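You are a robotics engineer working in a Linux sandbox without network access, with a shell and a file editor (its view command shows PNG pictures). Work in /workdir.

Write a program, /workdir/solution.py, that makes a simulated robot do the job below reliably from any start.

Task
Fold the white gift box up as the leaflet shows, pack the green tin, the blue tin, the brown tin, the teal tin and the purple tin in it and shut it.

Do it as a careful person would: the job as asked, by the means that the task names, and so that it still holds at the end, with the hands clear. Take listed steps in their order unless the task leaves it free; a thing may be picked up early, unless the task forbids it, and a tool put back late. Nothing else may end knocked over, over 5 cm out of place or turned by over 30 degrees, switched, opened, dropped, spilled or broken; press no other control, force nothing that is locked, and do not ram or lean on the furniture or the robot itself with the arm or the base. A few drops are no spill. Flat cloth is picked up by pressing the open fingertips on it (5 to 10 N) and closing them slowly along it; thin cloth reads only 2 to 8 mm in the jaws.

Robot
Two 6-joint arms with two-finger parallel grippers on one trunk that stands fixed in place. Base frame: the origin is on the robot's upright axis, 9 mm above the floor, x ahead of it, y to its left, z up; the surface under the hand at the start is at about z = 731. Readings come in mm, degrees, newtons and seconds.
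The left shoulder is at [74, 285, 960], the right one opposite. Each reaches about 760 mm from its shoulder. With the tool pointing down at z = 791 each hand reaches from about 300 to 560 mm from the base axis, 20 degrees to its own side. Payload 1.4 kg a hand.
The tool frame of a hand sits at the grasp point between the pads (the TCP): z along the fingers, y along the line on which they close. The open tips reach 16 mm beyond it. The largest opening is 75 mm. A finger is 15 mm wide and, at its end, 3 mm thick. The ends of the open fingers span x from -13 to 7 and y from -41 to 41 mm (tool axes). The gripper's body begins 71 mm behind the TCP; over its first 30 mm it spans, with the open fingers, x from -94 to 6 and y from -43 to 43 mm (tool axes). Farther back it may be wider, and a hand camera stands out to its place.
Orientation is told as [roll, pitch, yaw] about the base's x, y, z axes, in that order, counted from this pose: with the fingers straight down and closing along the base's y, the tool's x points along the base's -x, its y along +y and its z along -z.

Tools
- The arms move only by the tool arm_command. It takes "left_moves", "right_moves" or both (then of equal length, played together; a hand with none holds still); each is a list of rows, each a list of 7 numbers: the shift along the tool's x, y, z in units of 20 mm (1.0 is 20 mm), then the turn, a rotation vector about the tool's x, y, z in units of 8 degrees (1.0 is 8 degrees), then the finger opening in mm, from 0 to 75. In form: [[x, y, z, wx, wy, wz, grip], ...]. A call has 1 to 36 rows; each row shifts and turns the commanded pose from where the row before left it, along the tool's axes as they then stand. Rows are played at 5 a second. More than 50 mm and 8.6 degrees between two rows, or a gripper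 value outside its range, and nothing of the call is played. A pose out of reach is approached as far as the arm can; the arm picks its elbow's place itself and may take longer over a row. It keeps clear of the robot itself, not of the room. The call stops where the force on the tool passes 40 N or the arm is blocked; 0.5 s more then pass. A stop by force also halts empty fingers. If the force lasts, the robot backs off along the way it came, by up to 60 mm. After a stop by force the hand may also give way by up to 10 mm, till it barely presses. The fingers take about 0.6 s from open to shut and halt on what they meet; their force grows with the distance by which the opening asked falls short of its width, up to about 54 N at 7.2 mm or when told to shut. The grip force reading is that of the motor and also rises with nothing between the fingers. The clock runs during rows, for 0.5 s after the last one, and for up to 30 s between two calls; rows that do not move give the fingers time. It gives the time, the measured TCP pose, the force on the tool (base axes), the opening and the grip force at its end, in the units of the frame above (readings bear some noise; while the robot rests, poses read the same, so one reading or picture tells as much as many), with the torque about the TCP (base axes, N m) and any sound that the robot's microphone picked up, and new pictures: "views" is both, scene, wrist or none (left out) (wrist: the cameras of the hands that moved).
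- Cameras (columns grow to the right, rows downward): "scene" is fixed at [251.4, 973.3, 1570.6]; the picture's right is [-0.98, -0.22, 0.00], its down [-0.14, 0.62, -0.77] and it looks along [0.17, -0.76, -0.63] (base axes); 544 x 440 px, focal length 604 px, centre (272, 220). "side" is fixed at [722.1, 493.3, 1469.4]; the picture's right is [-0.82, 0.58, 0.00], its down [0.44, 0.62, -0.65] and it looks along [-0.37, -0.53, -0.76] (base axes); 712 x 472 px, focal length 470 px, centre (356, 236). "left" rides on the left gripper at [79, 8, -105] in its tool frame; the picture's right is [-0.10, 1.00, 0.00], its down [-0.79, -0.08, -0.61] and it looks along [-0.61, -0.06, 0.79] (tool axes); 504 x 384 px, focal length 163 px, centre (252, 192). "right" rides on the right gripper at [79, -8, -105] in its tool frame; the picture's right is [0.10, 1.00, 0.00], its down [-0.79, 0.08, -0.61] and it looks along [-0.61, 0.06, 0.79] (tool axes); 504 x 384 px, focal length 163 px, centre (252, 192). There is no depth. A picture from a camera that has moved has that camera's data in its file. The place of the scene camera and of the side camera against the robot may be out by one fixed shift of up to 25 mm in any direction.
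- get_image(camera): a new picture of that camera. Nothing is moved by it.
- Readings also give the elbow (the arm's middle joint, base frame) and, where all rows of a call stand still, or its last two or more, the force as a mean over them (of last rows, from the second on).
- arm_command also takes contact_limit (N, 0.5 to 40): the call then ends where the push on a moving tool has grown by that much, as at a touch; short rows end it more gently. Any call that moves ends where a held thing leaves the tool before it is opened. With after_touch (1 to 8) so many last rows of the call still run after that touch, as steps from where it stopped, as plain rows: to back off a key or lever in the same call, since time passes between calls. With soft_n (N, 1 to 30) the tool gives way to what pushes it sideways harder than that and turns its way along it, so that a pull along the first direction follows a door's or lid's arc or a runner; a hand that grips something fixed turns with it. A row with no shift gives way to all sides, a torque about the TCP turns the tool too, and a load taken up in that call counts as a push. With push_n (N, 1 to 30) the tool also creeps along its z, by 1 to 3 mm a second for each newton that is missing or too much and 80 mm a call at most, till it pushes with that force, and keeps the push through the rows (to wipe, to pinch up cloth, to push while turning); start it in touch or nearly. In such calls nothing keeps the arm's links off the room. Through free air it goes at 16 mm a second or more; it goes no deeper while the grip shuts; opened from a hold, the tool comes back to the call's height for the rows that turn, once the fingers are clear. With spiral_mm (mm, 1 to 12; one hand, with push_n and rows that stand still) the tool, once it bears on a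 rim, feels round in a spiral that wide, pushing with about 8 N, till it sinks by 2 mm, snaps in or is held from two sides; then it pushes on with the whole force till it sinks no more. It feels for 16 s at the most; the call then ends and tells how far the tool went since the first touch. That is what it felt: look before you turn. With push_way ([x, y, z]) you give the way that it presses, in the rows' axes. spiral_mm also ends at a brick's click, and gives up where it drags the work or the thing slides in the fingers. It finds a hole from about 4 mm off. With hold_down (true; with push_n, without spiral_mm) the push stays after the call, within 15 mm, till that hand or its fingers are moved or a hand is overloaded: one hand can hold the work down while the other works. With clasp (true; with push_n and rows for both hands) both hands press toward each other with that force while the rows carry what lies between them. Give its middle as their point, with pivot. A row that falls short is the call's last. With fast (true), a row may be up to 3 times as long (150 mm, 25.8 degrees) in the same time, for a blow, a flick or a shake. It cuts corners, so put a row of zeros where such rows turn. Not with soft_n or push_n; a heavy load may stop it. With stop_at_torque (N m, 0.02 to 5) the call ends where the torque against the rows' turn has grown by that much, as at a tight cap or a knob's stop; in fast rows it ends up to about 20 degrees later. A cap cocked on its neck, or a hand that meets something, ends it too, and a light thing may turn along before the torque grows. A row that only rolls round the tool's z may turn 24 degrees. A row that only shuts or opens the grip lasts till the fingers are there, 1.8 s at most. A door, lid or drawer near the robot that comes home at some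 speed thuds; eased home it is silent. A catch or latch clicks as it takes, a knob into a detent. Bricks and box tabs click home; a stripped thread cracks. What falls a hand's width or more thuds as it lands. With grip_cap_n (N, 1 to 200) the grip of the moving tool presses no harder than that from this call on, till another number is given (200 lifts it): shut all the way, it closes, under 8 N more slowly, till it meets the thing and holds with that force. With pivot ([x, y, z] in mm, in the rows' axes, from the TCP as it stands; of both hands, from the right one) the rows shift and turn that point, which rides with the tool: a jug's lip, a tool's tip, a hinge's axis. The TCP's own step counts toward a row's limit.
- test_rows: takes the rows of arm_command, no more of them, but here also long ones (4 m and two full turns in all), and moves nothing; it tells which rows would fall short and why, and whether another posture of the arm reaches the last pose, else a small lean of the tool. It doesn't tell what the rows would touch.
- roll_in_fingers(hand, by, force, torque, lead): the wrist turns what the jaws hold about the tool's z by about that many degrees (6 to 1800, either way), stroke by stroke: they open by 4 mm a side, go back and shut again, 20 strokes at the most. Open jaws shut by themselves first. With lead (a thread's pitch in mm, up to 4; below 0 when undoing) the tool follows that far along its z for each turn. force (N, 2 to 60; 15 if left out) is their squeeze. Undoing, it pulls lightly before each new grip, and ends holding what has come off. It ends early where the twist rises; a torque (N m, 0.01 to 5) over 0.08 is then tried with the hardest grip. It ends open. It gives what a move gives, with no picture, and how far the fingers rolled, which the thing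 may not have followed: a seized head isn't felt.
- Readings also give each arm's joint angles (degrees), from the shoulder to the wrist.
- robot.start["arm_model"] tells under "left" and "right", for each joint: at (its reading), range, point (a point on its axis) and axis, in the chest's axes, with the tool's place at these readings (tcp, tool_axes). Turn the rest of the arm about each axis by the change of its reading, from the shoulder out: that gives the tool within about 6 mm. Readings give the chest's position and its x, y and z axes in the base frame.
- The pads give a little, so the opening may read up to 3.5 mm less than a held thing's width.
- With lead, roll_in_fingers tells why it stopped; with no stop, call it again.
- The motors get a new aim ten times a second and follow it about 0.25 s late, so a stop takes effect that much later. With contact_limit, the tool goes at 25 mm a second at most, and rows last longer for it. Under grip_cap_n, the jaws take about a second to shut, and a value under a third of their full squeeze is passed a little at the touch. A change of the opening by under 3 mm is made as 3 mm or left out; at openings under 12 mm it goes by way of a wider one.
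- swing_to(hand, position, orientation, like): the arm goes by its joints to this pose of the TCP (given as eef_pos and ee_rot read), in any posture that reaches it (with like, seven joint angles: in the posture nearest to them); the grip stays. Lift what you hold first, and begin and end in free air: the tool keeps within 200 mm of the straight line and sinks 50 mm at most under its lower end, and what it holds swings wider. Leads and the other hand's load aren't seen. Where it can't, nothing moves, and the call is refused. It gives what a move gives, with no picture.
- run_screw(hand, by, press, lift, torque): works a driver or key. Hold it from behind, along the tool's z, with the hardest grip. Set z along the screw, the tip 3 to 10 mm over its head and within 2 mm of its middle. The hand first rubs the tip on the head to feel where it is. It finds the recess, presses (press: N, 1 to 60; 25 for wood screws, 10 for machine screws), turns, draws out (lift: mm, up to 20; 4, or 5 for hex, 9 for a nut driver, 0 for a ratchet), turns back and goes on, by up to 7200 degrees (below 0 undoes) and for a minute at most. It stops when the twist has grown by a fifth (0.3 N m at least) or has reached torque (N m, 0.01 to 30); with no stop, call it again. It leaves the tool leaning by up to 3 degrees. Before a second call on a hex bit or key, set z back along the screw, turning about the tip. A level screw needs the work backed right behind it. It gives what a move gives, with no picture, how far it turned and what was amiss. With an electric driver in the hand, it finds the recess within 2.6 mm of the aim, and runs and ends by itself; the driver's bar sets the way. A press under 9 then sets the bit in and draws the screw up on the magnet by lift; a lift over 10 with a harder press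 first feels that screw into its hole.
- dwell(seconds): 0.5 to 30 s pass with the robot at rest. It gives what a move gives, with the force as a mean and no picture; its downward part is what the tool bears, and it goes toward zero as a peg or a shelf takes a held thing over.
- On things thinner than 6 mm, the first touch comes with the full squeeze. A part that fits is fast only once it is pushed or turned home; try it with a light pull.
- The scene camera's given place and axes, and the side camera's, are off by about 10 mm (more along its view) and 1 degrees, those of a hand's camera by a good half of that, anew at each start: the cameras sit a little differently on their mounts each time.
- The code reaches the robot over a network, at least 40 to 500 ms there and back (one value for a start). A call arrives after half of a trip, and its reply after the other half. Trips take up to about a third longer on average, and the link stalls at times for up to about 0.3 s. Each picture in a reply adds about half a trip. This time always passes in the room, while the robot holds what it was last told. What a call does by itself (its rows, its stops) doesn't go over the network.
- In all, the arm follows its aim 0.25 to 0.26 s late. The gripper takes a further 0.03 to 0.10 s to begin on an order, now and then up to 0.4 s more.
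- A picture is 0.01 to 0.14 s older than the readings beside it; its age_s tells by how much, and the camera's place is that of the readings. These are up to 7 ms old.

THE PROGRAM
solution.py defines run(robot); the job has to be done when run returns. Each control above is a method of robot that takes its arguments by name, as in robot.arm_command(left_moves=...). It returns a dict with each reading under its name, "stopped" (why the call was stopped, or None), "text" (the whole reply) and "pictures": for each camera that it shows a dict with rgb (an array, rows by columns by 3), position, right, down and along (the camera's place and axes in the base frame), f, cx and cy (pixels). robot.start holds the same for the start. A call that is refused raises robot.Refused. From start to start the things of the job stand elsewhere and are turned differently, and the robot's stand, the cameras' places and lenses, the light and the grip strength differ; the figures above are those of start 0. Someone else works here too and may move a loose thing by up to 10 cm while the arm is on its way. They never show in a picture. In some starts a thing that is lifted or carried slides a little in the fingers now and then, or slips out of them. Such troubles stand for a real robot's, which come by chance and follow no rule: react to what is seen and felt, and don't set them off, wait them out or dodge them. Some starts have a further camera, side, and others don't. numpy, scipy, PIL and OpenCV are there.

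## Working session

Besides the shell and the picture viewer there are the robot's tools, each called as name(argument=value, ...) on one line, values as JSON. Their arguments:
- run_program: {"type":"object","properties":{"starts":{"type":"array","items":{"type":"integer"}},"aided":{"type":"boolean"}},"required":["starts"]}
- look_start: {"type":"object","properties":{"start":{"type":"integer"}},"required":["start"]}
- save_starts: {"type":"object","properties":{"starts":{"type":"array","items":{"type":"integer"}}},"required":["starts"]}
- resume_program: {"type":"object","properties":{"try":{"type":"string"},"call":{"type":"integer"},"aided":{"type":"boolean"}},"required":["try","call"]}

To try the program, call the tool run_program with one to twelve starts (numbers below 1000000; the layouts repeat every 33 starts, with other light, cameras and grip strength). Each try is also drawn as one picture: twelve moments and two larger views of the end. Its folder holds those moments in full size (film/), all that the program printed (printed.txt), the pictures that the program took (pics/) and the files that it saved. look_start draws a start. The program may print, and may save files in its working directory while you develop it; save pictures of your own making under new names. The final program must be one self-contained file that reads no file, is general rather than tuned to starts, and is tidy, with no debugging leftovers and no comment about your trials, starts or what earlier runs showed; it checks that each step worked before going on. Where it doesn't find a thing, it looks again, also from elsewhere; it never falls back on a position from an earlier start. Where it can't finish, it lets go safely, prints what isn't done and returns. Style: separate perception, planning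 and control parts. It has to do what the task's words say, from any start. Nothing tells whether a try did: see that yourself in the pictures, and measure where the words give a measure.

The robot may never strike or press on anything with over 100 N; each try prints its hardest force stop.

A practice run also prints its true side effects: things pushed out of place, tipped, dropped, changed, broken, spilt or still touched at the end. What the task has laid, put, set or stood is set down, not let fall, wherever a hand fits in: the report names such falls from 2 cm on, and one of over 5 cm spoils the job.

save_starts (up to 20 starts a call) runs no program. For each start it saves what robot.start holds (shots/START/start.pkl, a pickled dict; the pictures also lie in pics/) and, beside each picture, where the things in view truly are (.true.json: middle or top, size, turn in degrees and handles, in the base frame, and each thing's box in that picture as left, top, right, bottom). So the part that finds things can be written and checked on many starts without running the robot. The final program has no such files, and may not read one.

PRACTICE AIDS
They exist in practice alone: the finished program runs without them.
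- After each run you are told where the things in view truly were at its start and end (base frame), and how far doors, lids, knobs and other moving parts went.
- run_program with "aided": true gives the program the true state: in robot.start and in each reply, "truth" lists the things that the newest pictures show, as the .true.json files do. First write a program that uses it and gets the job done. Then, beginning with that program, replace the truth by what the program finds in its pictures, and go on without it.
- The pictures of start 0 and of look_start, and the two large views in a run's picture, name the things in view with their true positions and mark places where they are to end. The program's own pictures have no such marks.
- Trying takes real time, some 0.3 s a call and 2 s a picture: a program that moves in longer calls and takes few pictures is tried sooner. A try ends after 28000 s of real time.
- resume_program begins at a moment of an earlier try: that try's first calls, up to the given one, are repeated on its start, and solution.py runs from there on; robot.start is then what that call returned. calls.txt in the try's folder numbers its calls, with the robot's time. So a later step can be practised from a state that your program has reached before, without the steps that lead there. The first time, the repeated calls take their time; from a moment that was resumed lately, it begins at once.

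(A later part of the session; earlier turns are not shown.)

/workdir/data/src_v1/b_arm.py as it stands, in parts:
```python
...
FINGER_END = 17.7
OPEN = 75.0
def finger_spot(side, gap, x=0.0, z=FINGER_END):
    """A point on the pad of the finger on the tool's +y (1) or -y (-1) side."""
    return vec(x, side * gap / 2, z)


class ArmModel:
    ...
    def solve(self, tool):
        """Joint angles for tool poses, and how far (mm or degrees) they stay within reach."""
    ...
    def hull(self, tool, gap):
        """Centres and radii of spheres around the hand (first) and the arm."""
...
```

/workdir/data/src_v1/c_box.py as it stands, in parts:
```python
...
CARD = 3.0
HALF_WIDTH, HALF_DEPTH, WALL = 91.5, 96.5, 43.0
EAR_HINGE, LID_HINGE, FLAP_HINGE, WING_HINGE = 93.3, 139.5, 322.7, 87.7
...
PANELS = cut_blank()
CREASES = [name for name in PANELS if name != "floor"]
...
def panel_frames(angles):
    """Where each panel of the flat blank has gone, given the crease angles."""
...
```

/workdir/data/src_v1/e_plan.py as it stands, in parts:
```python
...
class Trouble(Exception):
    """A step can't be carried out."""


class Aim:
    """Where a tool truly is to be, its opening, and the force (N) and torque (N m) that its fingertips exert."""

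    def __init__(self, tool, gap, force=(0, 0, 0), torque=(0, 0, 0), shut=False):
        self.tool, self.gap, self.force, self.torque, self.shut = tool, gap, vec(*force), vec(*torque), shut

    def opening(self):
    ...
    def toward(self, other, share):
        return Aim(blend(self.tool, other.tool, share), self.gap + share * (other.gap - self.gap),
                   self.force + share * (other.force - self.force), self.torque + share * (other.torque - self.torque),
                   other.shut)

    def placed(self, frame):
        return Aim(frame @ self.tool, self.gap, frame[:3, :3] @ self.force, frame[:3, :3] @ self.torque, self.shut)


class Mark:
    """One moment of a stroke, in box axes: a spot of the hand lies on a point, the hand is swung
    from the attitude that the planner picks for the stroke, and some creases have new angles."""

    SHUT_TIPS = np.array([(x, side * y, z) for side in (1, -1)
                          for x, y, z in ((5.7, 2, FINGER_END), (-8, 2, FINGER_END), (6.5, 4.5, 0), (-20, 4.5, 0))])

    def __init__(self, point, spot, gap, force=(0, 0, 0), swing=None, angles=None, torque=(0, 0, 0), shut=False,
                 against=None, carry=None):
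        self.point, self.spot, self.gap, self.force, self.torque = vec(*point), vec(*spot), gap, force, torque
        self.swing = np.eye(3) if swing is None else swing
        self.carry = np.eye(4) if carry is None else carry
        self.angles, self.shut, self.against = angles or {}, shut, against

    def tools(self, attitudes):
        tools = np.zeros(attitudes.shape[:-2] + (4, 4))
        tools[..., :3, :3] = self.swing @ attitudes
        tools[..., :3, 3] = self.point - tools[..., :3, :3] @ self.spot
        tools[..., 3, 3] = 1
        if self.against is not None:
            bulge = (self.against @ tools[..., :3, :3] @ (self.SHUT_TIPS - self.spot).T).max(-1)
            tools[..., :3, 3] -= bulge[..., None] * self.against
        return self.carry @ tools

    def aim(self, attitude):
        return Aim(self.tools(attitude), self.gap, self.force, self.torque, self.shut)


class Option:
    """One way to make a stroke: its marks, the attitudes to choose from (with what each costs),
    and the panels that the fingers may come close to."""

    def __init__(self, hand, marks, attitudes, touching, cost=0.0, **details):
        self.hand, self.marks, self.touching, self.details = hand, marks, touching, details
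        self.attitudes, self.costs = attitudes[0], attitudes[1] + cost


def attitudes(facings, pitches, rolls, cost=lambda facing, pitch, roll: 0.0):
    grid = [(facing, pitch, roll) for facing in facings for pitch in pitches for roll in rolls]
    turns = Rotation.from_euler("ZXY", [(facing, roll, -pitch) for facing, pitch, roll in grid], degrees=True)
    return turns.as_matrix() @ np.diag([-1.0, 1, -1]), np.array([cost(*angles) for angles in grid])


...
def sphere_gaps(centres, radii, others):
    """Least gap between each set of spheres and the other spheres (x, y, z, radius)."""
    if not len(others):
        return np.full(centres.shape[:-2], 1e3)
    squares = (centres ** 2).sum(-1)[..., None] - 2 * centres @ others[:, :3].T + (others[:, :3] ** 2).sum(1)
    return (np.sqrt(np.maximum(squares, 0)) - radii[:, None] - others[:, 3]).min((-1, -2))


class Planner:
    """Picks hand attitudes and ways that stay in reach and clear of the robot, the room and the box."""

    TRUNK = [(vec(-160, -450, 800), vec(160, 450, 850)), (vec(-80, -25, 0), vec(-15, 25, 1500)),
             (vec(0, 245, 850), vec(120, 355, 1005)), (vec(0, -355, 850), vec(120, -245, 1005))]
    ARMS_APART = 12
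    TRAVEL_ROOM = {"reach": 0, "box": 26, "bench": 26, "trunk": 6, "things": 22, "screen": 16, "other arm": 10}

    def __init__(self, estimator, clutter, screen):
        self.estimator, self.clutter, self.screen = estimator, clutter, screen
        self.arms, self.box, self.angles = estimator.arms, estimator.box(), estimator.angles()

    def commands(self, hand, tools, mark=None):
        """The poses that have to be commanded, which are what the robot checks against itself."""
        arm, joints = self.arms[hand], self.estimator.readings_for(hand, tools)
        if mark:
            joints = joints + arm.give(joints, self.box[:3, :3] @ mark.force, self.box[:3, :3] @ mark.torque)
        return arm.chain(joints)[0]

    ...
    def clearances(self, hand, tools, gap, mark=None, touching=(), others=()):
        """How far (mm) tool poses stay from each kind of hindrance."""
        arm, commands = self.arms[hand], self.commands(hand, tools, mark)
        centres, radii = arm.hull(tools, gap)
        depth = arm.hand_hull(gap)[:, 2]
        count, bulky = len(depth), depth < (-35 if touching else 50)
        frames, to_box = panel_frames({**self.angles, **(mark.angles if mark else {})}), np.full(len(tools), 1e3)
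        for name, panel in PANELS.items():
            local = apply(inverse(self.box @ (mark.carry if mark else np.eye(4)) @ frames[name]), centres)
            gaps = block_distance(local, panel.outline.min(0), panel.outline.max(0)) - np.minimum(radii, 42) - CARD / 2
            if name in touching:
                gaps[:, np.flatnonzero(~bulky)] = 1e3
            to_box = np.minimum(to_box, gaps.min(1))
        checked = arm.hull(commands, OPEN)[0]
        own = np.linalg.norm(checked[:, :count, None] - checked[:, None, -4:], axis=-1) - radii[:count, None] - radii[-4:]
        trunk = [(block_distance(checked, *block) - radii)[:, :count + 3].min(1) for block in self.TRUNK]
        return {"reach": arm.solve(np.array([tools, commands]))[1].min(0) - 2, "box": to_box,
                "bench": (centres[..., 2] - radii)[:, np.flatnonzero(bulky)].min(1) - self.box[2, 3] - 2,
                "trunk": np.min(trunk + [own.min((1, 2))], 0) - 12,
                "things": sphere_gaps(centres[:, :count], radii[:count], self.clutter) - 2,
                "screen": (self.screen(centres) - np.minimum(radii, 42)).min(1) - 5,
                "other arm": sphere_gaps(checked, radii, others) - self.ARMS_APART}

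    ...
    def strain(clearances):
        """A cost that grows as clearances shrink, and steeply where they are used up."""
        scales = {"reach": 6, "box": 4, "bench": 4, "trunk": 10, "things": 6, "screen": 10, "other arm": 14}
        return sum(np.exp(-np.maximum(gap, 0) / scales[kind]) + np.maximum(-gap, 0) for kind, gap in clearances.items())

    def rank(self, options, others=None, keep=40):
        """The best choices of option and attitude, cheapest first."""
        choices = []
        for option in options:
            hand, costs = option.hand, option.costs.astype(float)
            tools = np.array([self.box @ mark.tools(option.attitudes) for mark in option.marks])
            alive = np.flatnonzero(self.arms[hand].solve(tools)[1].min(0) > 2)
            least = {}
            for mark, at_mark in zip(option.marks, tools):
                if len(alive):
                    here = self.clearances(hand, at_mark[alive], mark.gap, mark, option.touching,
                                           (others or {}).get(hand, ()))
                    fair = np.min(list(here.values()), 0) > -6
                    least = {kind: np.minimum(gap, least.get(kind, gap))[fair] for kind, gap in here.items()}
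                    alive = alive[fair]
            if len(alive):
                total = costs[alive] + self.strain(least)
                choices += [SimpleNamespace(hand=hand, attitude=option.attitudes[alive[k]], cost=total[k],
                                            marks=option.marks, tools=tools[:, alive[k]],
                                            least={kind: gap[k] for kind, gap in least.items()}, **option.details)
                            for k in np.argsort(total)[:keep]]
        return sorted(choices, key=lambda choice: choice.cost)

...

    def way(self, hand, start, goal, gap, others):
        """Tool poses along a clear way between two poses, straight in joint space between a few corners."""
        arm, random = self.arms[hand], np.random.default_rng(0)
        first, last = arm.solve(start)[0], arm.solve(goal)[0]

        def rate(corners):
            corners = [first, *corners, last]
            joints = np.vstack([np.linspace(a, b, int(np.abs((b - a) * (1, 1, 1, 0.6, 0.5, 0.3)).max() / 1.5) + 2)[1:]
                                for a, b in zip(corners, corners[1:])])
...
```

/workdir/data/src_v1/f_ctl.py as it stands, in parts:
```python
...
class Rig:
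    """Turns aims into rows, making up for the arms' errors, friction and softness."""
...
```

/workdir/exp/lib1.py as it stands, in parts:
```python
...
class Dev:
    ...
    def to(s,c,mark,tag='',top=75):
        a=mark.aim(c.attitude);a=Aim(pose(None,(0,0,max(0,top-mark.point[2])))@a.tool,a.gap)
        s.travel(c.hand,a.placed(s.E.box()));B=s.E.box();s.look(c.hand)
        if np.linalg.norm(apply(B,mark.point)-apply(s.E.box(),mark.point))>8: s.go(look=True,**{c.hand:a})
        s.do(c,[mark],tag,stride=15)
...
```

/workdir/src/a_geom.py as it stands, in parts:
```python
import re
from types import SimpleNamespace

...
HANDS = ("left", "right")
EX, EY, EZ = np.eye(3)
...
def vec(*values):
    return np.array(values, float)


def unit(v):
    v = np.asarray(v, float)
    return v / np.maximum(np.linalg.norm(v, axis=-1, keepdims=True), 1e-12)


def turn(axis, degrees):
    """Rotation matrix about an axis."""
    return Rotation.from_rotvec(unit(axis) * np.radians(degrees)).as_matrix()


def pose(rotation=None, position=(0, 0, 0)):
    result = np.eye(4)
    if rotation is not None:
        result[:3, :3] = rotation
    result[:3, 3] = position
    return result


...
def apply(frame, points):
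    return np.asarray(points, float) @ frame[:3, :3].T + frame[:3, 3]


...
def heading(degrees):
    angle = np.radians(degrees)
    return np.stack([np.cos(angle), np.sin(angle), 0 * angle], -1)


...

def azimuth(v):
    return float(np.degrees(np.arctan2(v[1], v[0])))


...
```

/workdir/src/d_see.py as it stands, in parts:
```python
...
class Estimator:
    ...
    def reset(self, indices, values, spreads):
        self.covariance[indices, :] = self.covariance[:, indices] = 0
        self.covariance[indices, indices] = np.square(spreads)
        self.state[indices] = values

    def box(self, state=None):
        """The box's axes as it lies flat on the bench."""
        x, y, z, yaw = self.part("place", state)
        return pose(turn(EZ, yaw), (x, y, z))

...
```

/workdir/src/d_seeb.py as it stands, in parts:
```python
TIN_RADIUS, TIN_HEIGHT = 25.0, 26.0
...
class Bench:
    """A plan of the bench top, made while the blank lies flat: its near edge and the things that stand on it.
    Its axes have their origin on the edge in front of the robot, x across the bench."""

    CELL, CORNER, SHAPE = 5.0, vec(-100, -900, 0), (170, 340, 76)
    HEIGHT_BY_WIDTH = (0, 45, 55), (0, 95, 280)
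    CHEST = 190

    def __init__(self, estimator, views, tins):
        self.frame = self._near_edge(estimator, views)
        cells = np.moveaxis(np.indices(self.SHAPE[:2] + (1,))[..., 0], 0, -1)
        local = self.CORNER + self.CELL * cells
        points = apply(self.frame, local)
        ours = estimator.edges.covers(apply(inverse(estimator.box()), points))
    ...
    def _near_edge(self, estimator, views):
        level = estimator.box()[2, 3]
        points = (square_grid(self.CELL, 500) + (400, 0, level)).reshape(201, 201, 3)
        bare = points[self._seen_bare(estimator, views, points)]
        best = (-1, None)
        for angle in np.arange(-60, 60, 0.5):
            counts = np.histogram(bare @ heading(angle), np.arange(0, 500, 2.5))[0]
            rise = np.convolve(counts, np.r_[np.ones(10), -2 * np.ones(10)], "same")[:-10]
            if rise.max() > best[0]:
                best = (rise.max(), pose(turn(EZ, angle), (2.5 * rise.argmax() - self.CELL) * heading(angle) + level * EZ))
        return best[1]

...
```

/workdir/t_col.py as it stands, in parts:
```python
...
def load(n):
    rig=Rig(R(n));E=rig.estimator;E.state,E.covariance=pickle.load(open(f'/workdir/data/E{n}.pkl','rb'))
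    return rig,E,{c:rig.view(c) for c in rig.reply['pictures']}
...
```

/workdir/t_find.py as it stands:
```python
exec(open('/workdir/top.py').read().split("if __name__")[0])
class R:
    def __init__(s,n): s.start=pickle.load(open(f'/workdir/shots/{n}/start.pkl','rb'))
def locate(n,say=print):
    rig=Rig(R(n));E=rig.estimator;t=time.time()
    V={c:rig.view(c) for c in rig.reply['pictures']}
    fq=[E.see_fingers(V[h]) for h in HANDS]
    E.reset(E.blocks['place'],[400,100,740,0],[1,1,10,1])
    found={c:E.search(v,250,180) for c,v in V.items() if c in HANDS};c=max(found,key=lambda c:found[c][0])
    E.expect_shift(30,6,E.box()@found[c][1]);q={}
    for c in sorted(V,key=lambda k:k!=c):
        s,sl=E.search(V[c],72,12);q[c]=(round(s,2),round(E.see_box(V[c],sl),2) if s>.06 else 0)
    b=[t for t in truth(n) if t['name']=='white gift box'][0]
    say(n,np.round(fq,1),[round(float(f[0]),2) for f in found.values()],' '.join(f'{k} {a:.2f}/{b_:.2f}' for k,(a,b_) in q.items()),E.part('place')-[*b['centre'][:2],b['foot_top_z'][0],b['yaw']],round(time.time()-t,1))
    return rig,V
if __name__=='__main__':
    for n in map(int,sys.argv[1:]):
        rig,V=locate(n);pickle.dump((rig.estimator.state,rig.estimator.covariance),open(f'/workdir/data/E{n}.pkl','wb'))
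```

View /workdir/v/m.png

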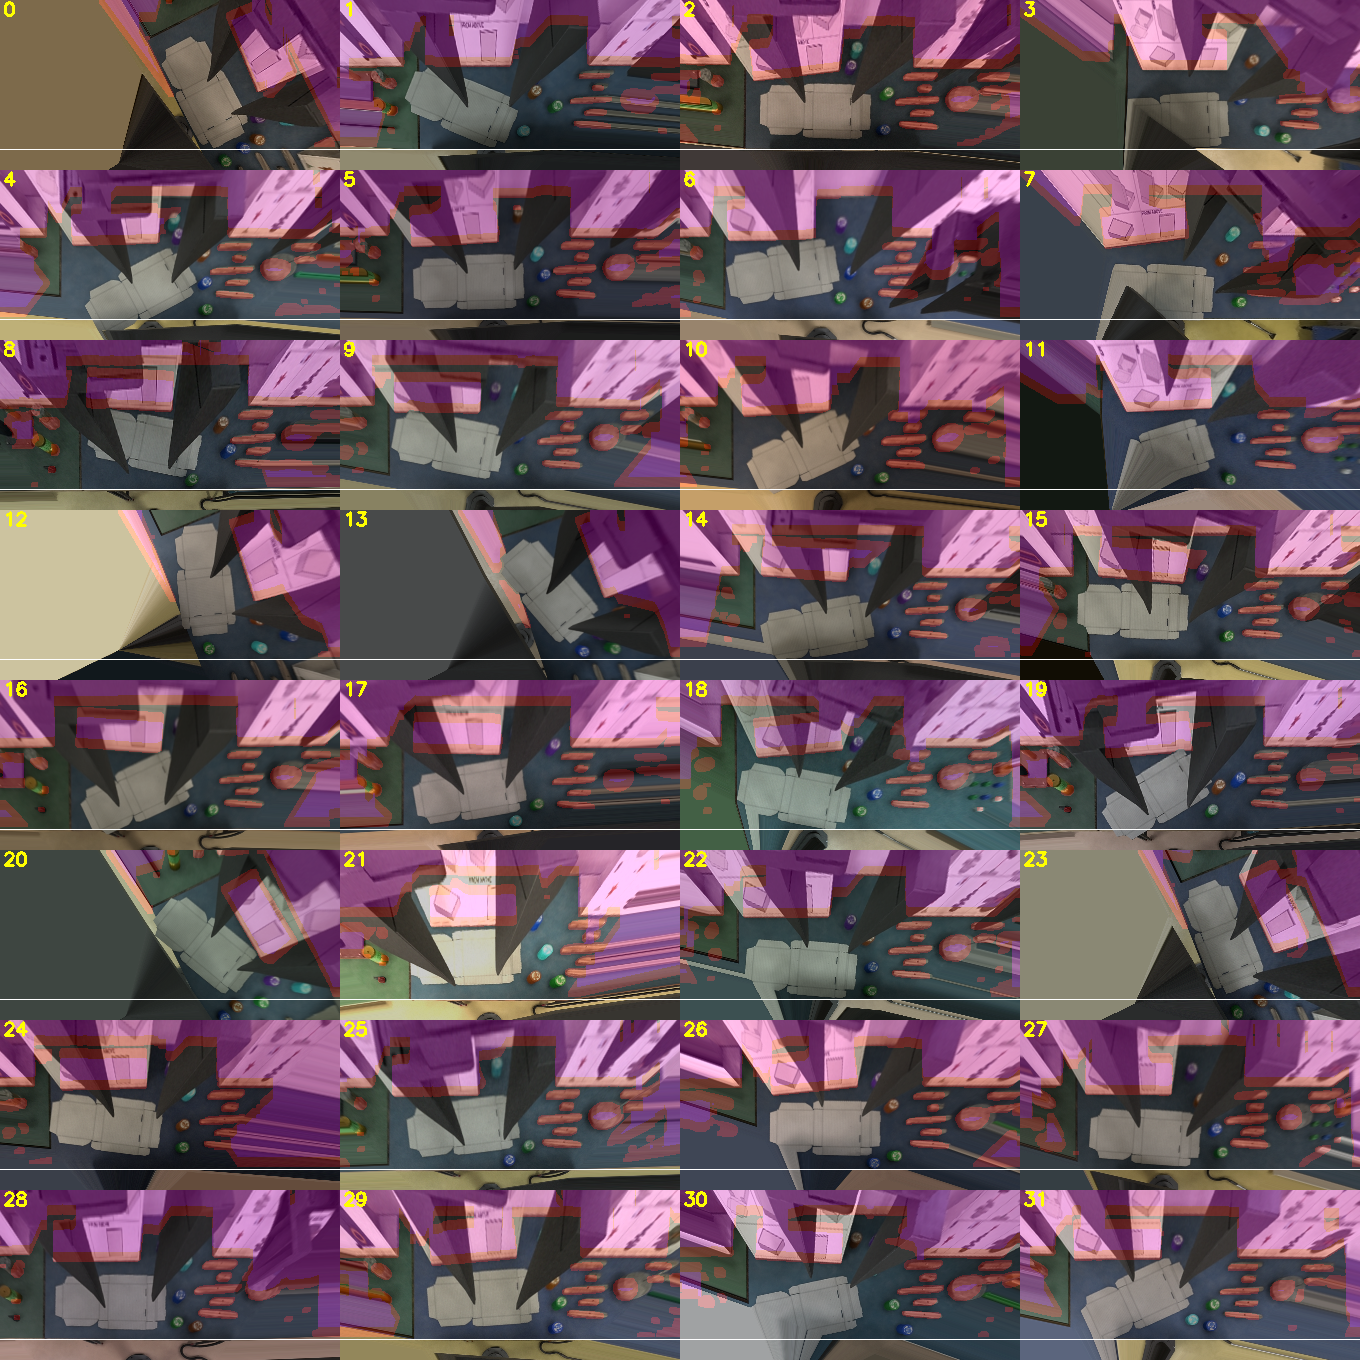

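```bash
cd /workdir && python3 - <<'EOF'
p='src/d_seeb.py';s=open(p).read()
s=s.replace('''np.r_[np.ones(10), -2 * np.ones(10)], "same")[:-10]''','''np.r_[np.ones(10), -2 * np.ones(10)], "valid")''')
s=s.replace("(2.5 * rise.argmax() - self.CELL) * heading(angle)","2.5 * (rise.argmax() + 8) * heading(angle)")
s=s.replace("(0, 45, 55), (0, 95, 280)","(0, 45, 50), (0, 90, 280)")
open(p,'w').write(s)

p='src/e_plan.py';s=open(p).read()
s=s[:s.index('class Mark:')]+'''class Mark:
    """One moment of a stroke, in box axes: a spot of the hand lies on a point, the hand is swung
    from the attitude that the planner picks for the stroke, and some creases have new angles.
    `carry` is how far the box has been moved by then, `stride` the longest step on the way there,
    and `then` what follows: so many seconds of rest, "settle" or "gripped"."""

    SHUT_TIPS = np.array([(x, side * y, z) for side in (1, -1)
                          for x, y, z in ((5.7, 2, FINGER_END), (-8, 2, FINGER_END), (6.5, 4.5, 0), (-20, 4.5, 0))])

    def __init__(self, point, spot, gap, force=(0, 0, 0), **more):
        self.point, self.spot, self.gap, self.force = vec(*point), vec(*spot), gap, vec(*force)
        self.swing, self.carry, self.torque, self.angles = np.eye(3), np.eye(4), np.zeros(3), {}
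        self.shut, self.against, self.stride, self.then = False, None, 30, None
        vars(self).update(more)

    def but(self, **changes):
        return Mark(**{**vars(self), **changes})

    def tools(self, attitudes):
        tools = np.zeros(attitudes.shape[:-2] + (4, 4))
        tools[..., :3, :3] = self.swing @ attitudes
        tools[..., :3, 3] = self.point - tools[..., :3, :3] @ self.spot
        tools[..., 3, 3] = 1
        if self.against is not None:
            bulge = (self.against @ tools[..., :3, :3] @ (self.SHUT_TIPS - self.spot).T).max(-1)
            tools[..., :3, 3] -= bulge[..., None] * self.against
        return self.carry @ tools

    def aim(self, attitude):
        return Aim(self.tools(attitude), self.gap, self.force, self.torque, self.shut, self.stride)


def ending(marks, then):
    return marks[:-1] + [marks[-1].but(then=then)]


class Option:
    """One way to make a stroke: its marks, the attitudes to choose from (with what each costs),
    and the panels that the fingers may come close to. Only its key marks are checked for room."""

    def __init__(self, marks, attitudes, touching=tuple(PANELS), cost=0.0, **details):
        self.marks, self.touching, self.details = marks, touching, details
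        self.attitudes, self.costs = attitudes[0], attitudes[1] + cost
        traits = np.array([np.r_[apply(mark.carry, mark.point), 130 * (mark.carry[:3, :3] @ mark.swing).ravel(),
                                 4 * mark.force, mark.gap / 2] for mark in marks])
        self.keys = [marks[index] for index in corners_of(traits, 14)]


def corners_of(line, tolerance):
    """Indices of the points that a polyline needs to keep its shape."""
    if len(line) < 3:
        return list(range(len(line)))
    chord, offsets = line[-1] - line[0], line - line[0]
    strays = np.linalg.norm(offsets - np.clip(offsets @ chord / (chord @ chord + 1e-9), 0, 1)[:, None] * chord, axis=1)
    split = strays.argmax()
    if strays[split] < tolerance:
        return [0, len(line) - 1]
    return corners_of(line[:split + 1], tolerance)[:-1] + [split + k for k in corners_of(line[split:], tolerance)]


def attitudes(facings, pitches, rolls=(0,), cost=lambda facing, pitch, roll: (pitch / 80) ** 2 + (roll / 60) ** 2):'''+s[s.index("\n    grid = [(facing"):]
s=s.replace('''torque=(0, 0, 0), shut=False):
        self.tool, self.gap, self.force, self.torque, self.shut = tool, gap, vec(*force), vec(*torque), shut
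''','''torque=(0, 0, 0), shut=False, stride=30):
        self.tool, self.gap, self.force, self.torque = tool, gap, vec(*force), vec(*torque)
        self.shut, self.stride = shut, stride
''')
s=s.replace("                   other.shut)","                   other.shut, other.stride)")
s=s.replace("frame[:3, :3] @ self.torque, self.shut)","frame[:3, :3] @ self.torque,\n                   self.shut, self.stride)")
a=s.index('    def __init__(self, estimator, clutter, screen)');b=s.index('    def commands(')
s=s[:a]+'''    def __init__(self, estimator, bench, tins, box=None, angles=None):
        self.estimator, self.arms, self.bench = estimator, estimator.arms, bench
        self.tins = np.array([(*(tin + TIN_HEIGHT / 2 * EZ), TIN_RADIUS + 4) for tin in tins]).reshape(-1, 4)
        self.box = estimator.box() if box is None else box
        self.angles = estimator.angles() if angles is None else angles

'''+s[b:]
s=s.replace('"things": 22, "screen": 16','"tins": 22, "things": 16')
s=s.replace('''"things": sphere_gaps(centres[:, :count], radii[:count], self.clutter) - 2,
                "screen": (self.screen(centres) - np.minimum(radii, 42)).min(1) - 5,''','''"tins": sphere_gaps(centres[:, :count], radii[:count], self.tins) - 2,
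                "things": (self.bench.room(centres) - np.minimum(radii, 42)).min(1) - 2,''')
s=s.replace('"things": 6, "screen": 10','"tins": 6, "things": 8')
a=s.index('    def rank(');b=s.index('    def way(')
s=s[:a]+'''    def rank(self, options, hands=HANDS, others=None, keep=40):
        """The best choices of option, hand and attitude, cheapest first."""
        choices = []
        for option, hand in product(options, hands):
            tools = np.array([self.box @ mark.tools(option.attitudes) for mark in option.keys])
            alive, least = np.flatnonzero(self.arms[hand].solve(tools)[1].min(0) > 2), {}
            for mark, at_mark in zip(option.keys, tools):
                if len(alive):
                    here = self.clearances(hand, at_mark[alive], mark.gap, mark, option.touching,
                                           (others or {}).get(hand, ()))
                    fair = np.min(list(here.values()), 0) > -6
                    least = {kind: np.minimum(gap, least.get(kind, gap))[fair] for kind, gap in here.items()}
                    alive = alive[fair]
            if len(alive):
                total = option.costs[alive] + self.strain(least)
                choices += [SimpleNamespace(hand=hand, attitude=option.attitudes[alive[k]], cost=total[k],
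                                            marks=option.marks, keys=option.keys, tools=tools[:, alive[k]],
                                            least={kind: gap[k] for kind, gap in least.items()},  # DEV
                                            **option.details) for k in np.argsort(total)[:keep]]
        return sorted(choices, key=lambda choice: choice.cost)

    def best(self, options, hands=HANDS, others=None):
        choices = self.rank(options, hands, others, keep=1)
        if not choices:
            raise OutOfReach("no hand can get there")
        return choices[0]

    def best_pair(self, options, helpers, mismatch=lambda choice, helper: 0.0):
        """The cheapest pair of a stroke and a helping pose of the other hand that keep clear of each other;
        gives the two and their cost."""
        choices, helping, best = self.rank(options, keep=6), self.rank(helpers), (None, None, 14)
        for hand, other in (HANDS, HANDS[::-1]):
            mates = [helper for helper in helping if helper.hand == other][:400]
            if not mates:
                continue
            tools = np.array([mate.tools[-1] for mate in mates])
            hulls = self.spheres(other, self.commands(other, tools, mates[0].marks[-1]), tools)
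            for choice in [choice for choice in choices if choice.hand == hand][:40]:
                total = choice.cost + np.array([mate.cost + mismatch(choice, mate) for mate in mates])
                alive, gaps = np.arange(len(mates)), np.full(len(mates), 1e3)
                for tool, mark in zip(choice.tools[::-1], choice.keys[::-1]):
                    alive = alive[(total + self.strain({"other arm": gaps}))[alive] < best[2] - 0.03]
                    if len(alive):
                        spheres = np.column_stack(self.arms[hand].hull(self.commands(hand, tool, mark), OPEN))
                        gaps[alive] = np.minimum(gaps[alive], sphere_gaps(hulls[alive, :, :3], hulls[0, :, 3], spheres)
                                                 - self.ARMS_APART)
                total += self.strain({"other arm": gaps})
                if len(alive) and total[alive].min() < best[2]:
                    index = alive[total[alive].argmin()]
                    choice.least["other arm"] = gaps[index]  # DEV
                    best = (choice, mates[index], total[index])
        if best[0] is None:
            raise OutOfReach("the two hands can't get there together")
        return best

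'''+s[b:]
s=s.replace('''    """A step can't be carried out."""
''','''    """A step can't be carried out."""


class OutOfReach(Trouble):
    """There is no room or reach for a step as things stand."""
''')
open(p,'w').write(s)
p='src/a_geom.py';s=open(p).read()
s=s.replace('from types','from itertools import product\nfrom types')
s=s.replace('''def azimuth(v):''','''def sin(degrees):
    return np.sin(np.radians(degrees))


def cos(degrees):
    return np.cos(np.radians(degrees))


def azimuth(v):''')
open(p,'w').write(s)
EOF
cat > src/e_strokes.py <<'EOF'


# Strokes. Each function gives the options for the working hand and, where the box has to be
# held, for the other one. Card keeps only two thirds of a bend, so folds are overbent and held.

TIPS = (-1, 0, FINGER_END)
SET_TIME = 10


def press_marks(point, spot, gap, force, clear_of=({},)):
    """Come down on a point and bear on it while the creases take these angles."""
    down = Mark(point, spot, gap, stride=5)
    return ([down.but(point=down.point + 18 * EZ, stride=15), down]
            + [down.but(force=-force * share * EZ) for share in (0.2, 0.45, 0.7, 1)]
            + [down.but(force=-force * EZ, angles=angles) for angles in clear_of])


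def holds(points, gap, force, touching, clear_of=({},), facings=range(-120, 141, 20), cost=lambda x, y: 0.0):
    """Ways to pin a flat panel to the bench with the fingertips."""
    poses = attitudes(facings, (0, 20, 35, 48), (0,) if gap else (-25, -12, 0, 12, 25))
    return [Option(press_marks((x, y, CARD), (5 if gap else 2, 0, FINGER_END), gap, force, clear_of), poses, touching,
                   cost(x, y), y=y) for x, y in points]


def tray_holds(force, clear_of=({},), cost=lambda x, y: 0.0):
    return holds(product((-45, 0, 45), (-45, -20, 10, 35)), 0, force, ["floor"], clear_of, range(-90, 121, 30), cost)


def out_of_line(choice, helper):
    return (abs(choice.y - helper.y) / 80) ** 3


def pad_options(script, axis, **details):
    """Strokes for the pad of the outer finger, with the jaws lying across a crease."""
    options = []
    for way in (1, -1):
        poses = attitudes(azimuth(way * axis) + vec(0, -12, 12), (0, 15, 30, 42), [-6 * way],
                          lambda facing, pitch, _: (pitch / 80) ** 2 + abs(facing - azimuth(way * axis)) / 30)
        side = np.sign(poses[0][0][:, 1] @ np.cross(EZ, axis))
        options.append(Option(script(side), poses, script=partial(script, side), **details))
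    return options


def edge_lift(pivot, axis, length, push, top, side, skew=0.0):
    """Press a pad against an edge that lies flat and raise it by friction, which leaves a crease
    bent a little: enough for a finger to get under its panel afterwards."""
    def at(radius, angle, inward=0.0, upward=0.0, above=0.0):
        out, up = turn(axis, angle) @ np.cross(EZ, axis), turn(axis, angle) @ EZ
        return Mark(pivot + radius * out + above * EZ, finger_spot(side, 70, 4), 70,
                    inward * (skew / 245 * EY - out) + upward * up)

    angles = np.r_[1, np.linspace(3, top, int(length * np.radians(top) / 22) + 2)]
    return ([at(length + 8, 0, above=height).but(stride=15) for height in (18, 9, 4, 0)]
            + [at(length + out, 0, *force) for out, *force in
               ((8, 0, -4), (3, 1, -4), (0, push / 2, -4), (0, push + 1, -4), (0, push + 1, -3), (0, push, 0))]
            + ending([at(length, angle, push, 200 / length * min(1, angle / 12)) for angle in angles], 4)
            + [at(length, angle, 0.7 * push) for angle in angles[:1:-1]]
            + [at(length + 14, 3), at(length + 14, 3, above=60)])


def loosen_side(name):
    """Pin a side wall and tilt the rest of the blank up about its crease."""
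    panel = PANELS[name]
    places = (-60, -30, 0, 30, 60)
    options = [option for y in places for option in
               pad_options(partial(edge_lift, vec(panel.hinge[0], y, 0), -panel.axis, 226.5, 7, 45), -panel.axis, y=y)]
    return options, holds([(np.sign(panel.hinge[0]) * 110, y) for y in places], 20, 20, PANELS,
                          facings=(-120, -90, -60, -30, 30, 60, 90, 120), cost=lambda x, y: (y / 150) ** 2), out_of_line


def raise_side(name, angles, goal=143):
    """Sweep a side wall in over the floor."""
    panel, first, push = PANELS[name], angles[name], 6.5
    outward, places = np.cross(EZ, panel.axis), (-60, -30, 0, 30, 60)

    def script(y, side, skew=0.0):
        def at(angle, force=0.0, out=0.0, above=0.0, down=0.0):
            lap, gap = np.interp(angle, (30, 80), (9, 12)), np.interp(angle, (30, 90), (65, 25))
            edge = turn(panel.axis, angle) @ ((43.5 - lap * (angle >= 90)) * outward - 1.5 * EZ) - lap * (angle < 90) * EZ
            point = np.maximum(panel.hinge + y * EY + edge, (-1e3, -1e3, 0)) + out * outward + above * EZ
            return Mark(point, finger_spot(side, gap, 4), gap, angles={name: angle},
                        force=force * (turn(panel.axis, max(angle, 75)) @ EZ + skew / 200 * EY) - down * EZ)

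        down = 3 * (first < 30)
        return ([at(first, out=11, above=height).but(stride=15) for height in (25, 12, 4, 0)]
                + [at(first, out=11, down=down)] + [at(first, force, down=down) for force in (1, push / 2, push)]
                + ending([at(angle, push) for angle in np.linspace(first, goal, int((goal - first) / 9) + 1)[1:]], SET_TIME)
                + [at(angle, push * max(0, 1 - k / 5)) for k, angle in enumerate(np.linspace(goal, 66, 8))]
                + [at(66, above=45)])

    options = [option for y in places for option in pad_options(partial(script, y), panel.axis, y=y)]
    opposite = "side-" if outward[0] > 0 else "side+"
    across = -outward[0] * (80 if angles[opposite] < 30 else 62)
    return options, holds([(across, y) for y in places], 20, 20, ["floor", opposite], [{name: 90}],
                          (-120, -90, -60, -40, 40, 60, 90, 120)), out_of_line


def fold_ear(name, angles, goal=135):
    """Push an ear round with the shut fingertips."""
    panel, first = PANELS[name], max(angles[name], 0)
    across, along = np.sign(panel.hinge[:2])

    def at(angle, force=0.0, out=0.0, above=0.0):
        frame = panel_frames({**angles, name: angle})[name]
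        point, face = apply(frame, panel.hinge + 39 * np.cross(EZ, panel.axis) - 1.5 * EZ), frame[:3, 2]
        point[2] = np.interp(angle, (20, 70), (10, 20)) + above
        return Mark(point - out * face, TIPS, 0, force * face, angles={name: angle}, against=face)

    marks = ([at(first, out=12).but(stride=15)] + ending([at(angle, 1) for angle in np.linspace(first, goal, 12)], 8)
             + [at(angle) for angle in np.linspace(goal, 65, 6)] + [at(65, above=55)])
    turns, costs = attitudes(along * np.arange(45, 136, 15), (15, 0, -15, -30),
                             cost=lambda facing, pitch, _: (pitch / 50) ** 2 + ((abs(facing) - 90) / 100) ** 2)
    poses = np.concatenate([turn(EY, across * lean) @ turns for lean in (0, 15)]), np.r_[costs + 0.3, costs]
    return [Option(marks, poses)], holds(product((-40, 0), -along * vec(115, 160)), 60, 20,
                                         ["floor", "front", "rim", "inner", "back", "lid"],
                                         cost=lambda x, y: abs(y) / 600 + abs(x) / 400)


def loosen_front():
    script = partial(edge_lift, vec(0, -HALF_DEPTH, 0), -EX, 90.5, 6, 45)
    return pad_options(script, -EX), holds([(0, y) for y in (30, 45, 60)], 40, 25, ["floor", "back", "lid"])


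def roll_front(angles):
    """Raise the front wall, roll its top and inner wall over the ears and clasp the two walls."""
    edge = apply(panel_frames(angles)["inner"], (0, -187, CARD / 2))
    first, lean, radius = azimuth((-HALF_DEPTH - edge[1], edge[2] - CARD / 2)), 25, 34

    def script(x, side):
        def at(inward, height, lean, gap=0.0, force=(0, 0), **bent):
            return Mark((x, inward - HALF_DEPTH, height), finger_spot(side, gap, -1), gap, (0, *force),
                        swing=turn(EX, lean), angles=bent, stride=30 if gap else 10)

        marks = [at(-90 * cos(first) - 14, max(1, 90 * sin(first) - 18), lean)]
        marks += [at(-80 * cos(angle) - 4, max(1, 90 * sin(angle) - 16), lean, 0, (2.5, 0), front=angle)
                  for angle in np.linspace(first, 90, 5)]
        for angle in range(10, 91, 10):
            inward = radius * sin(angle) - 4 * cos(angle)
            marks.append(at(inward, 45 + radius * cos(angle) + 1.5 * sin(angle), lean, inward + 22,
                            (4.5 * cos(angle), -5.5 * sin(angle)), front=90, rim=angle))
        marks += [at(np.interp(z, (30, 46), (30, radius)), z, np.interp(z, (18, 38), (0, lean)),
                     np.interp(z, (32, 46), (36, radius + 22)),
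                     (np.interp(z, (34, 46), (2, 0)), -np.interp(z, (10, 35), (3, 7))),
                     front=90, rim=90, inner=azimuth((radius - 6.8, 46.5 - z))) for z in range(43, 9, -3)]
        return marks + [at(gap - 1.5, 10, 0, gap, (1, -2), front=90, rim=90, inner=90) for gap in (28, 23, 18, 14, 10, 10)]

    return [Option(script(x, side), attitudes([facing], (0, 10, 20, 32, 42), cost=lambda _, pitch, __: ((pitch - 20) / 50) ** 2))
            for x in (-45, 45) for facing, side in ((0, 1), (180, -1))]


def press_rim():
    """Press the top of the front wall down till the tabs click into the floor."""
    poses = attitudes((-120, -105, -90, -75, -60, -45, 45, 60, 75, 90, 105), (-25, -15, 0, 15, 30), (-25, -12, 0, 12, 25),
                      lambda facing, pitch, roll: (pitch / 40) ** 2 + (roll / 40) ** 2 + ((abs(facing) - 90) / 60) ** 2)
    rolled = dict(front=90, rim=90, inner=90)
    return [Option([Mark((x, -92, 62), TIPS, 0, angles=rolled, stride=15, then="settle")]
                   + [Mark((x, -92, 48), TIPS, 0, -force * EZ, angles=rolled, stride=4) for force in range(0, 31, 3)], poses)
            for x in (-70, -55, -40, 40, 55, 70)]


def loosen_lid():
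    script = partial(edge_lift, vec(0, HALF_DEPTH, 0), EX, 261.5, 3.5, 42)
    return pad_options(script, EX), tray_holds(25, cost=lambda x, y: ((y - 40) / 120) ** 2 + (x / 120) ** 2)


def raise_back(angles):
    """Scoop the flap up, pinch it and pull the back wall upright by the lid."""
    b0, l0 = angles["back"], angles["lid"]

    def script(x, side):
        def at(back, lid, gap, pull=0.0, lean=45.0, lap=28, aside=0):
            edge = apply(panel_frames(dict(back=back, lid=lid))["lid"], (x, 358, 0))
            chord = unit(edge - (x, HALF_DEPTH, 0))
            return Mark(edge, finger_spot(side, gap - 2 * aside, 2, FINGER_END - lap), gap,
                        pull * chord + (not aside) * np.cross(EX, chord), swing=turn(EX, -lean),
                        angles=dict(back=back, lid=lid), shut=gap == CARD, stride=15)

        b1, l1 = max(13, b0), max(32, l0)
        lean = 90 - b1 - l1
        marks = [at(b0, l0, 60, 0, lean, -35, 22), at(b0, l0, 60, 0, lean, aside=8)]
        marks += [at(*row, 0, lean) for row in (*np.linspace((b0, l0, 60), (b1, l1, 40), 4),
                                                *np.linspace((b1, l1, 30), (b1, l1, 4), 4))]
        marks += ending([at(b1, l1, CARD, 0, lean)] * 2, "gripped")
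        pulled = [(b1 + 1, 31, 2), (b1 + 3, 30, 3)] + [(back, 28, 4) for back in np.linspace(b1 + 7, 92, 14)]
        marks += ending([at(back, lid, CARD, pull, 90 - lid - back * 8 / 9) for back, lid, pull in pulled], SET_TIME)
        marks += [at(back, lid, CARD, 0, 90 - back - lid) for back, lid in np.linspace((85, 28), (45, 21), 7)]
        return marks + [at(45, 21, 30, 0, 24, lap, 13) for lap in (28, -25)]

    options = [Option(script(x, side), attitudes([facing], (0, 15, 25, 32, 40)), cost=abs(x) / 100)
               for x in (-35, 0, 35) for facing, side in ((0, 1), (180, -1))]
    return options, tray_holds(28, [dict(back=90, lid=33)], lambda x, y: ((y - 40) / 80) ** 2)


def twist_marks(name, angles, point, first, goal, rise, torque, way_in, ignoring=None):
    """Pinch a panel of the lid and turn it about its crease, while the lid comes up by `rise` degrees."""
    def at(angle, risen=0.0, gap=CARD, out=0.0, lag=0.0, twisting=0.0):
        bent = {"back": angles["back"] + 0.4 * risen, "lid": angles["lid"] + 0.6 * risen, name: angle - lag}
        axes = panel_frames({**bent, name: angle})[name][:3, :3]
        return Mark(apply(panel_frames(bent)[name], point), (0, 0, FINGER_END + out), gap, swing=axes, shut=gap == CARD,
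                    angles={**bent, **(ignoring or {})}, torque=twisting * axes @ PANELS[name].axis, stride=12)

    ahead, rest = first - angles[name], 0.6 * goal
    return ([at(first, gap=60, out=way_in, lag=ahead), at(first, gap=60, lag=ahead).but(then="settle")]
            + [at(first, gap=CARD + 45 * share, lag=ahead * share) for share in np.linspace(1, 0.1, 6)]
            + ending([at(first)] * 2, "gripped")
            + ending([at(*row, twisting=torque) for row in np.linspace((first, 0), (goal, rise), 20)], SET_TIME)
            + [at(*row) for row in np.linspace((goal, rise), (rest, 0), 8)]
            + [at(rest, gap=24), at(rest, gap=24, out=way_in + 5)])


def pinch_attitudes(ways_in, inward, cost):
    """Hands that come along these ways in a panel's plane with their cameras toward `inward`."""
    turns = [np.column_stack([x, np.cross(z, x), z]) for z in ways_in for x in (np.cross(EZ, z), np.cross(z, EZ))
             if x @ inward > -0.6]
    return np.array(turns), np.array([cost(axes[:, 2]) for axes in turns])


def fold_wing(name, angles, goal=158):
    outward = np.cross(EZ, PANELS[name].axis)
    poses = pinch_attitudes([-cos(slant) * EY - sin(slant) * outward for slant in range(10, 41, 5)], -outward,
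                            lambda z: (z @ outward + 0.47) ** 2 * 5)
    point = (WING_HINGE + 25) * outward + vec(0, LID_HINGE + 150, CARD / 2)
    return [Option(twist_marks(name, angles, point, angles[name] + ahead, goal, rise, 0.2, 75, {"flap": -40}), poses,
                   cost=ahead / 100 + 0.2 * (rise == 0)) for ahead in (0, 25, 50) for rise in (0, 15, 30)], tray_holds(15)


def fold_flap(angles, goal=112):
    options = []
    for end, ahead in product((-1, 0, 1), (0, 20, 40, 55)):
        slants = range(10, 61, 10) if end else range(50, 131, 10)
        poses = pinch_attitudes([-cos(slant) * (end or 1) * EX - sin(slant) * EY for slant in slants], -EY, lambda z: 0)
        point = vec(48 * end, FLAP_HINGE + (18 if end else 12), CARD / 2)
        options.append(Option(twist_marks("flap", angles, point, angles["flap"] + ahead, goal, 4, 0.1, 45), poses,
                              cost=ahead / 100))
    return options, tray_holds(15)


def push_lid(angles):
    """Push the lid over from behind, ending with one finger on the back wall and one on the lid."""
    def at(back, lid, along, force, gap=0, out=0):
        frame = panel_frames(dict(back=back, lid=lid))["lid"]
        return Mark(apply(frame, (0, LID_HINGE + along, -out)), (-1, -gap / 2 - 1, FINGER_END), gap, force * frame[:3, 2],
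                    angles=dict(back=back, lid=lid), stride=12)

    rows = [(angles["back"], angles["lid"], 165, 0, 0, 22), (60, 26, 165, 0.5), (72, 30, 100, 1, 30),
            (82, 32, 60, 1.5, 50), (90, 42, 42, 2, 50), (90, 55, 40, 3, 50)]
    return [Option([at(*row) for row in rows], attitudes((-12, 0, 12), (0, 15, 30), [-50],
                                                         lambda facing, pitch, _: abs(facing) / 30 + (pitch / 80) ** 2))]


def tuck_flap():
    """Bring the lid down with the upper finger while the lower one pushes the flap in behind the front wall."""
    def at(lid, short, gap, lean=30, inward=0.0, down=1.0):
        bent = dict(back=90, lid=lid)
        return Mark(apply(panel_frames(bent)["lid"], (0, FLAP_HINGE - short, 0)), finger_spot(1, gap, -1), gap,
                    (0, inward, -down), swing=turn(EX, lean), angles=bent, stride=10)

    rows = [(35, 30, 70, 30, 0, 0), (50, 30, 70), (60, 30, 70), (66, 30, 70),
            *np.linspace((72, 28, 70, 30, 0), (72, 25, 32, 30, 3), 8), (84, 25, 32, 30, 3, 2), (85, 25, 36, 15, 0, 2),
            (86, 25, 60, 0, 0, 2), (90, 25, 60, 0, 0, 2), (90, 25, 60, 0, 0, 8)]
    return [Option([at(*row) for row in rows], attitudes([0], (0, 15, 30), cost=lambda _, pitch, __: (pitch / 40) ** 2))]
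EOF
sed -i 's/^from itertools import product/from functools import partial\nfrom itertools import product/' src/a_geom.py
cat > t_feas.py <<'EOF'
exec(open('/workdir/t_find.py').read().split("if __name__==")[0])
def world(n):
    W=pickle.load(open(f'/workdir/data/W{n}.pkl','rb'));B=Bench.__new__(Bench);B.frame=W['frame'];B.distances=W['distances'].astype('f4')
    rig=Rig(R(n));E=rig.estimator;b=W['box'];E.reset(E.blocks['place'],[*b[:3,3],azimuth(b[:3,0])],[1,1,1,1]);return E,B,W['tins']
class Free:
    def room(s,p): return np.full(p.shape[:-1],500.)
    def inset(s,p): return np.full(np.shape(p)[:-1],500.)
Z={k:0. for k in CREASES};A1={**Z,'side+':14,'side-':14};A2={**Z,'side+':85,'side-':85}
A3={**A2,**{k:80 for k in CREASES if 'ear' in k}};A4={**A3,'front':90,'rim':90,'inner':90,'side+':90,'side-':90,'front ear+':90,'front ear-':90}
A5={**A4,'back':42,'lid':20};A6={**A5,'back':33,'wing+':93,'wing-':93};A7={**A6,'flap':65}
STEPS={'loose+':(Z,lambda a:loosen_side('side+')),'loose-':(Z,lambda a:loosen_side('side-')),
 'side+':(A1,lambda a:raise_side('side+',a)),'side-':({**A1,'side+':85},lambda a:raise_side('side-',a)),
 **{k:(A2,lambda a,k=k:fold_ear(k,a)) for k in CREASES if 'ear' in k},
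 'lfront':(A3,lambda a:loosen_front()),'hem':({**A3,'front':10},lambda a:(roll_front(a),loosen_front()[1])),
 'rim':(A4,lambda a:(press_rim(),[Option(o.marks[-1:],(o.attitudes,o.costs)) for o in roll_front({**A3,'front':10})])),
 'llid':(A4,lambda a:loosen_lid()),'back':({**A4,'lid':10},raise_back),'wing+':(A5,lambda a:fold_wing('wing+',a)),'wing-':(A5,lambda a:fold_wing('wing-',a)),
 'flap':(A6,fold_flap),'close':(A7,lambda a:(tuck_flap(),push_lid(a)))}
def cost(P,args):
    try: return P.best_pair(*args)[2]
    except OutOfReach: return 99
if __name__=='__main__':
    E,B,tins=world(5)
    for k,(a,f) in STEPS.items():
        t=time.time();args=f(a);t1=time.time();c=cost(Planner(E,B,tins,angles=a),args);print(k,round(c,2),len(args[0][0].marks),len(args[0][0].keys),round(t1-t,1),round(time.time()-t1,1))
EOF
export OMP_NUM_THREADS=1 OPENBLAS_NUM_THREADS=1; (python3 t_tin.py v/m1.png $(seq 0 15) > /tmp/a.txt 2>&1 & python3 t_tin.py v/m2.png $(seq 16 31) > /tmp/b.txt 2>&1; wait); cat /tmp/a.txt /tmp/b.txt | tr '|' '\n' | grep '^ *\(0\|12\|13\|20\|23\) '; python3 t_feas.py
```

```text
0 e 182 beta -10 box [141.  69.] 1 foot 385 5 
12 e 180 beta -9 box [150. 201.] -15 foot 375 5 
 13 e 198 beta -12 box [172. 166.] 22 foot 390 5
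20 e 165 beta -7 box [192.  61.] 24 foot 365 5 
 23 e 175 beta -7 box [142. 113.] -2 foot 345 5
loose+ 0.79 32 9 0.0 0.6
loose- 1.38 32 9 0.0 0.6
side+ 1.63 31 7 0.0 0.8
side- 1.66 31 7 0.0 0.8
front ear+ 0.65 20 5 0.0 0.2
front ear- 0.86 20 5 0.0 0.2
back ear+ 0.93 20 5 0.0 0.2
back ear- 0.48 20 5 0.0 0.2
lfront 0.07 22 7 0.0 0.2
hem 0.4 33 7 0.0 0.2
rim 99 12 2 0.0 0.4
llid 0.08 32 8 0.0 0.9
back 1.84 37 10 0.1 0.9
wing+ 99 40 8 0.1 0.7
wing- 1.78 40 8 0.1 0.9
flap 0.74 40 8 0.2 1.0
close 0.06 17 6 0.0 0.0
```

```bash
cd /workdir && python3 - <<'EOF'
p='src/e_strokes.py';s=open(p).read()
a=s.index("    poses = attitudes((-120, -105");b=s.index("    rolled = dict")
s=s[:a]+'''    poses = attitudes(range(-120, 121, 20), (-30, -15, 0, 15, 30), range(-36, 37, 12),
                      lambda _, pitch, roll: (pitch / 35) ** 2 + (roll / 35) ** 2)
'''+s[b:]
s=s.replace("for x in (-70, -55, -40, 40, 55, 70)]","for x in (-70, -45, 45, 70)]")
open(p,'w').write(s)
EOF
cat > t_map.py <<'EOF'
exec(open('/workdir/t_feas.py').read().split("if __name__=='__main__'")[0])
E,B,tins=world(5);XS=range(520,279,-40);YS=range(250,-101,-70);WS=range(-30,61,15)
for k in sys.argv[1:]:
    a,f=STEPS[k];args=f(a);print(k.ljust(4),''.join(f'{w:<7}' for w in WS))
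    for x in XS:
        o=f'{x} '
        for w in WS:
            for y in YS:
                c=cost(Planner(E,Free(),[],pose(turn(EZ,w),(x,y,740)),a),args);o+='.' if c>9.4 else str(int(c+.5))
            o+=' '
        print(o,flush=True)
EOF
export OMP_NUM_THREADS=1 OPENBLAS_NUM_THREADS=1; (python3 t_map.py loose+ loose- side+ side- "front ear+" "front ear-" "back ear+" "back ear-" lfront > /tmp/a.txt 2>&1 & python3 t_map.py hem rim llid back wing+ wing- flap close > /tmp/b.txt 2>&1; wait); paste /tmp/a.txt /tmp/b.txt
```

```text
Still running in the background as job /tmp/bash_jobs.1000/b49b8dbf0338 (pid 9497).
```

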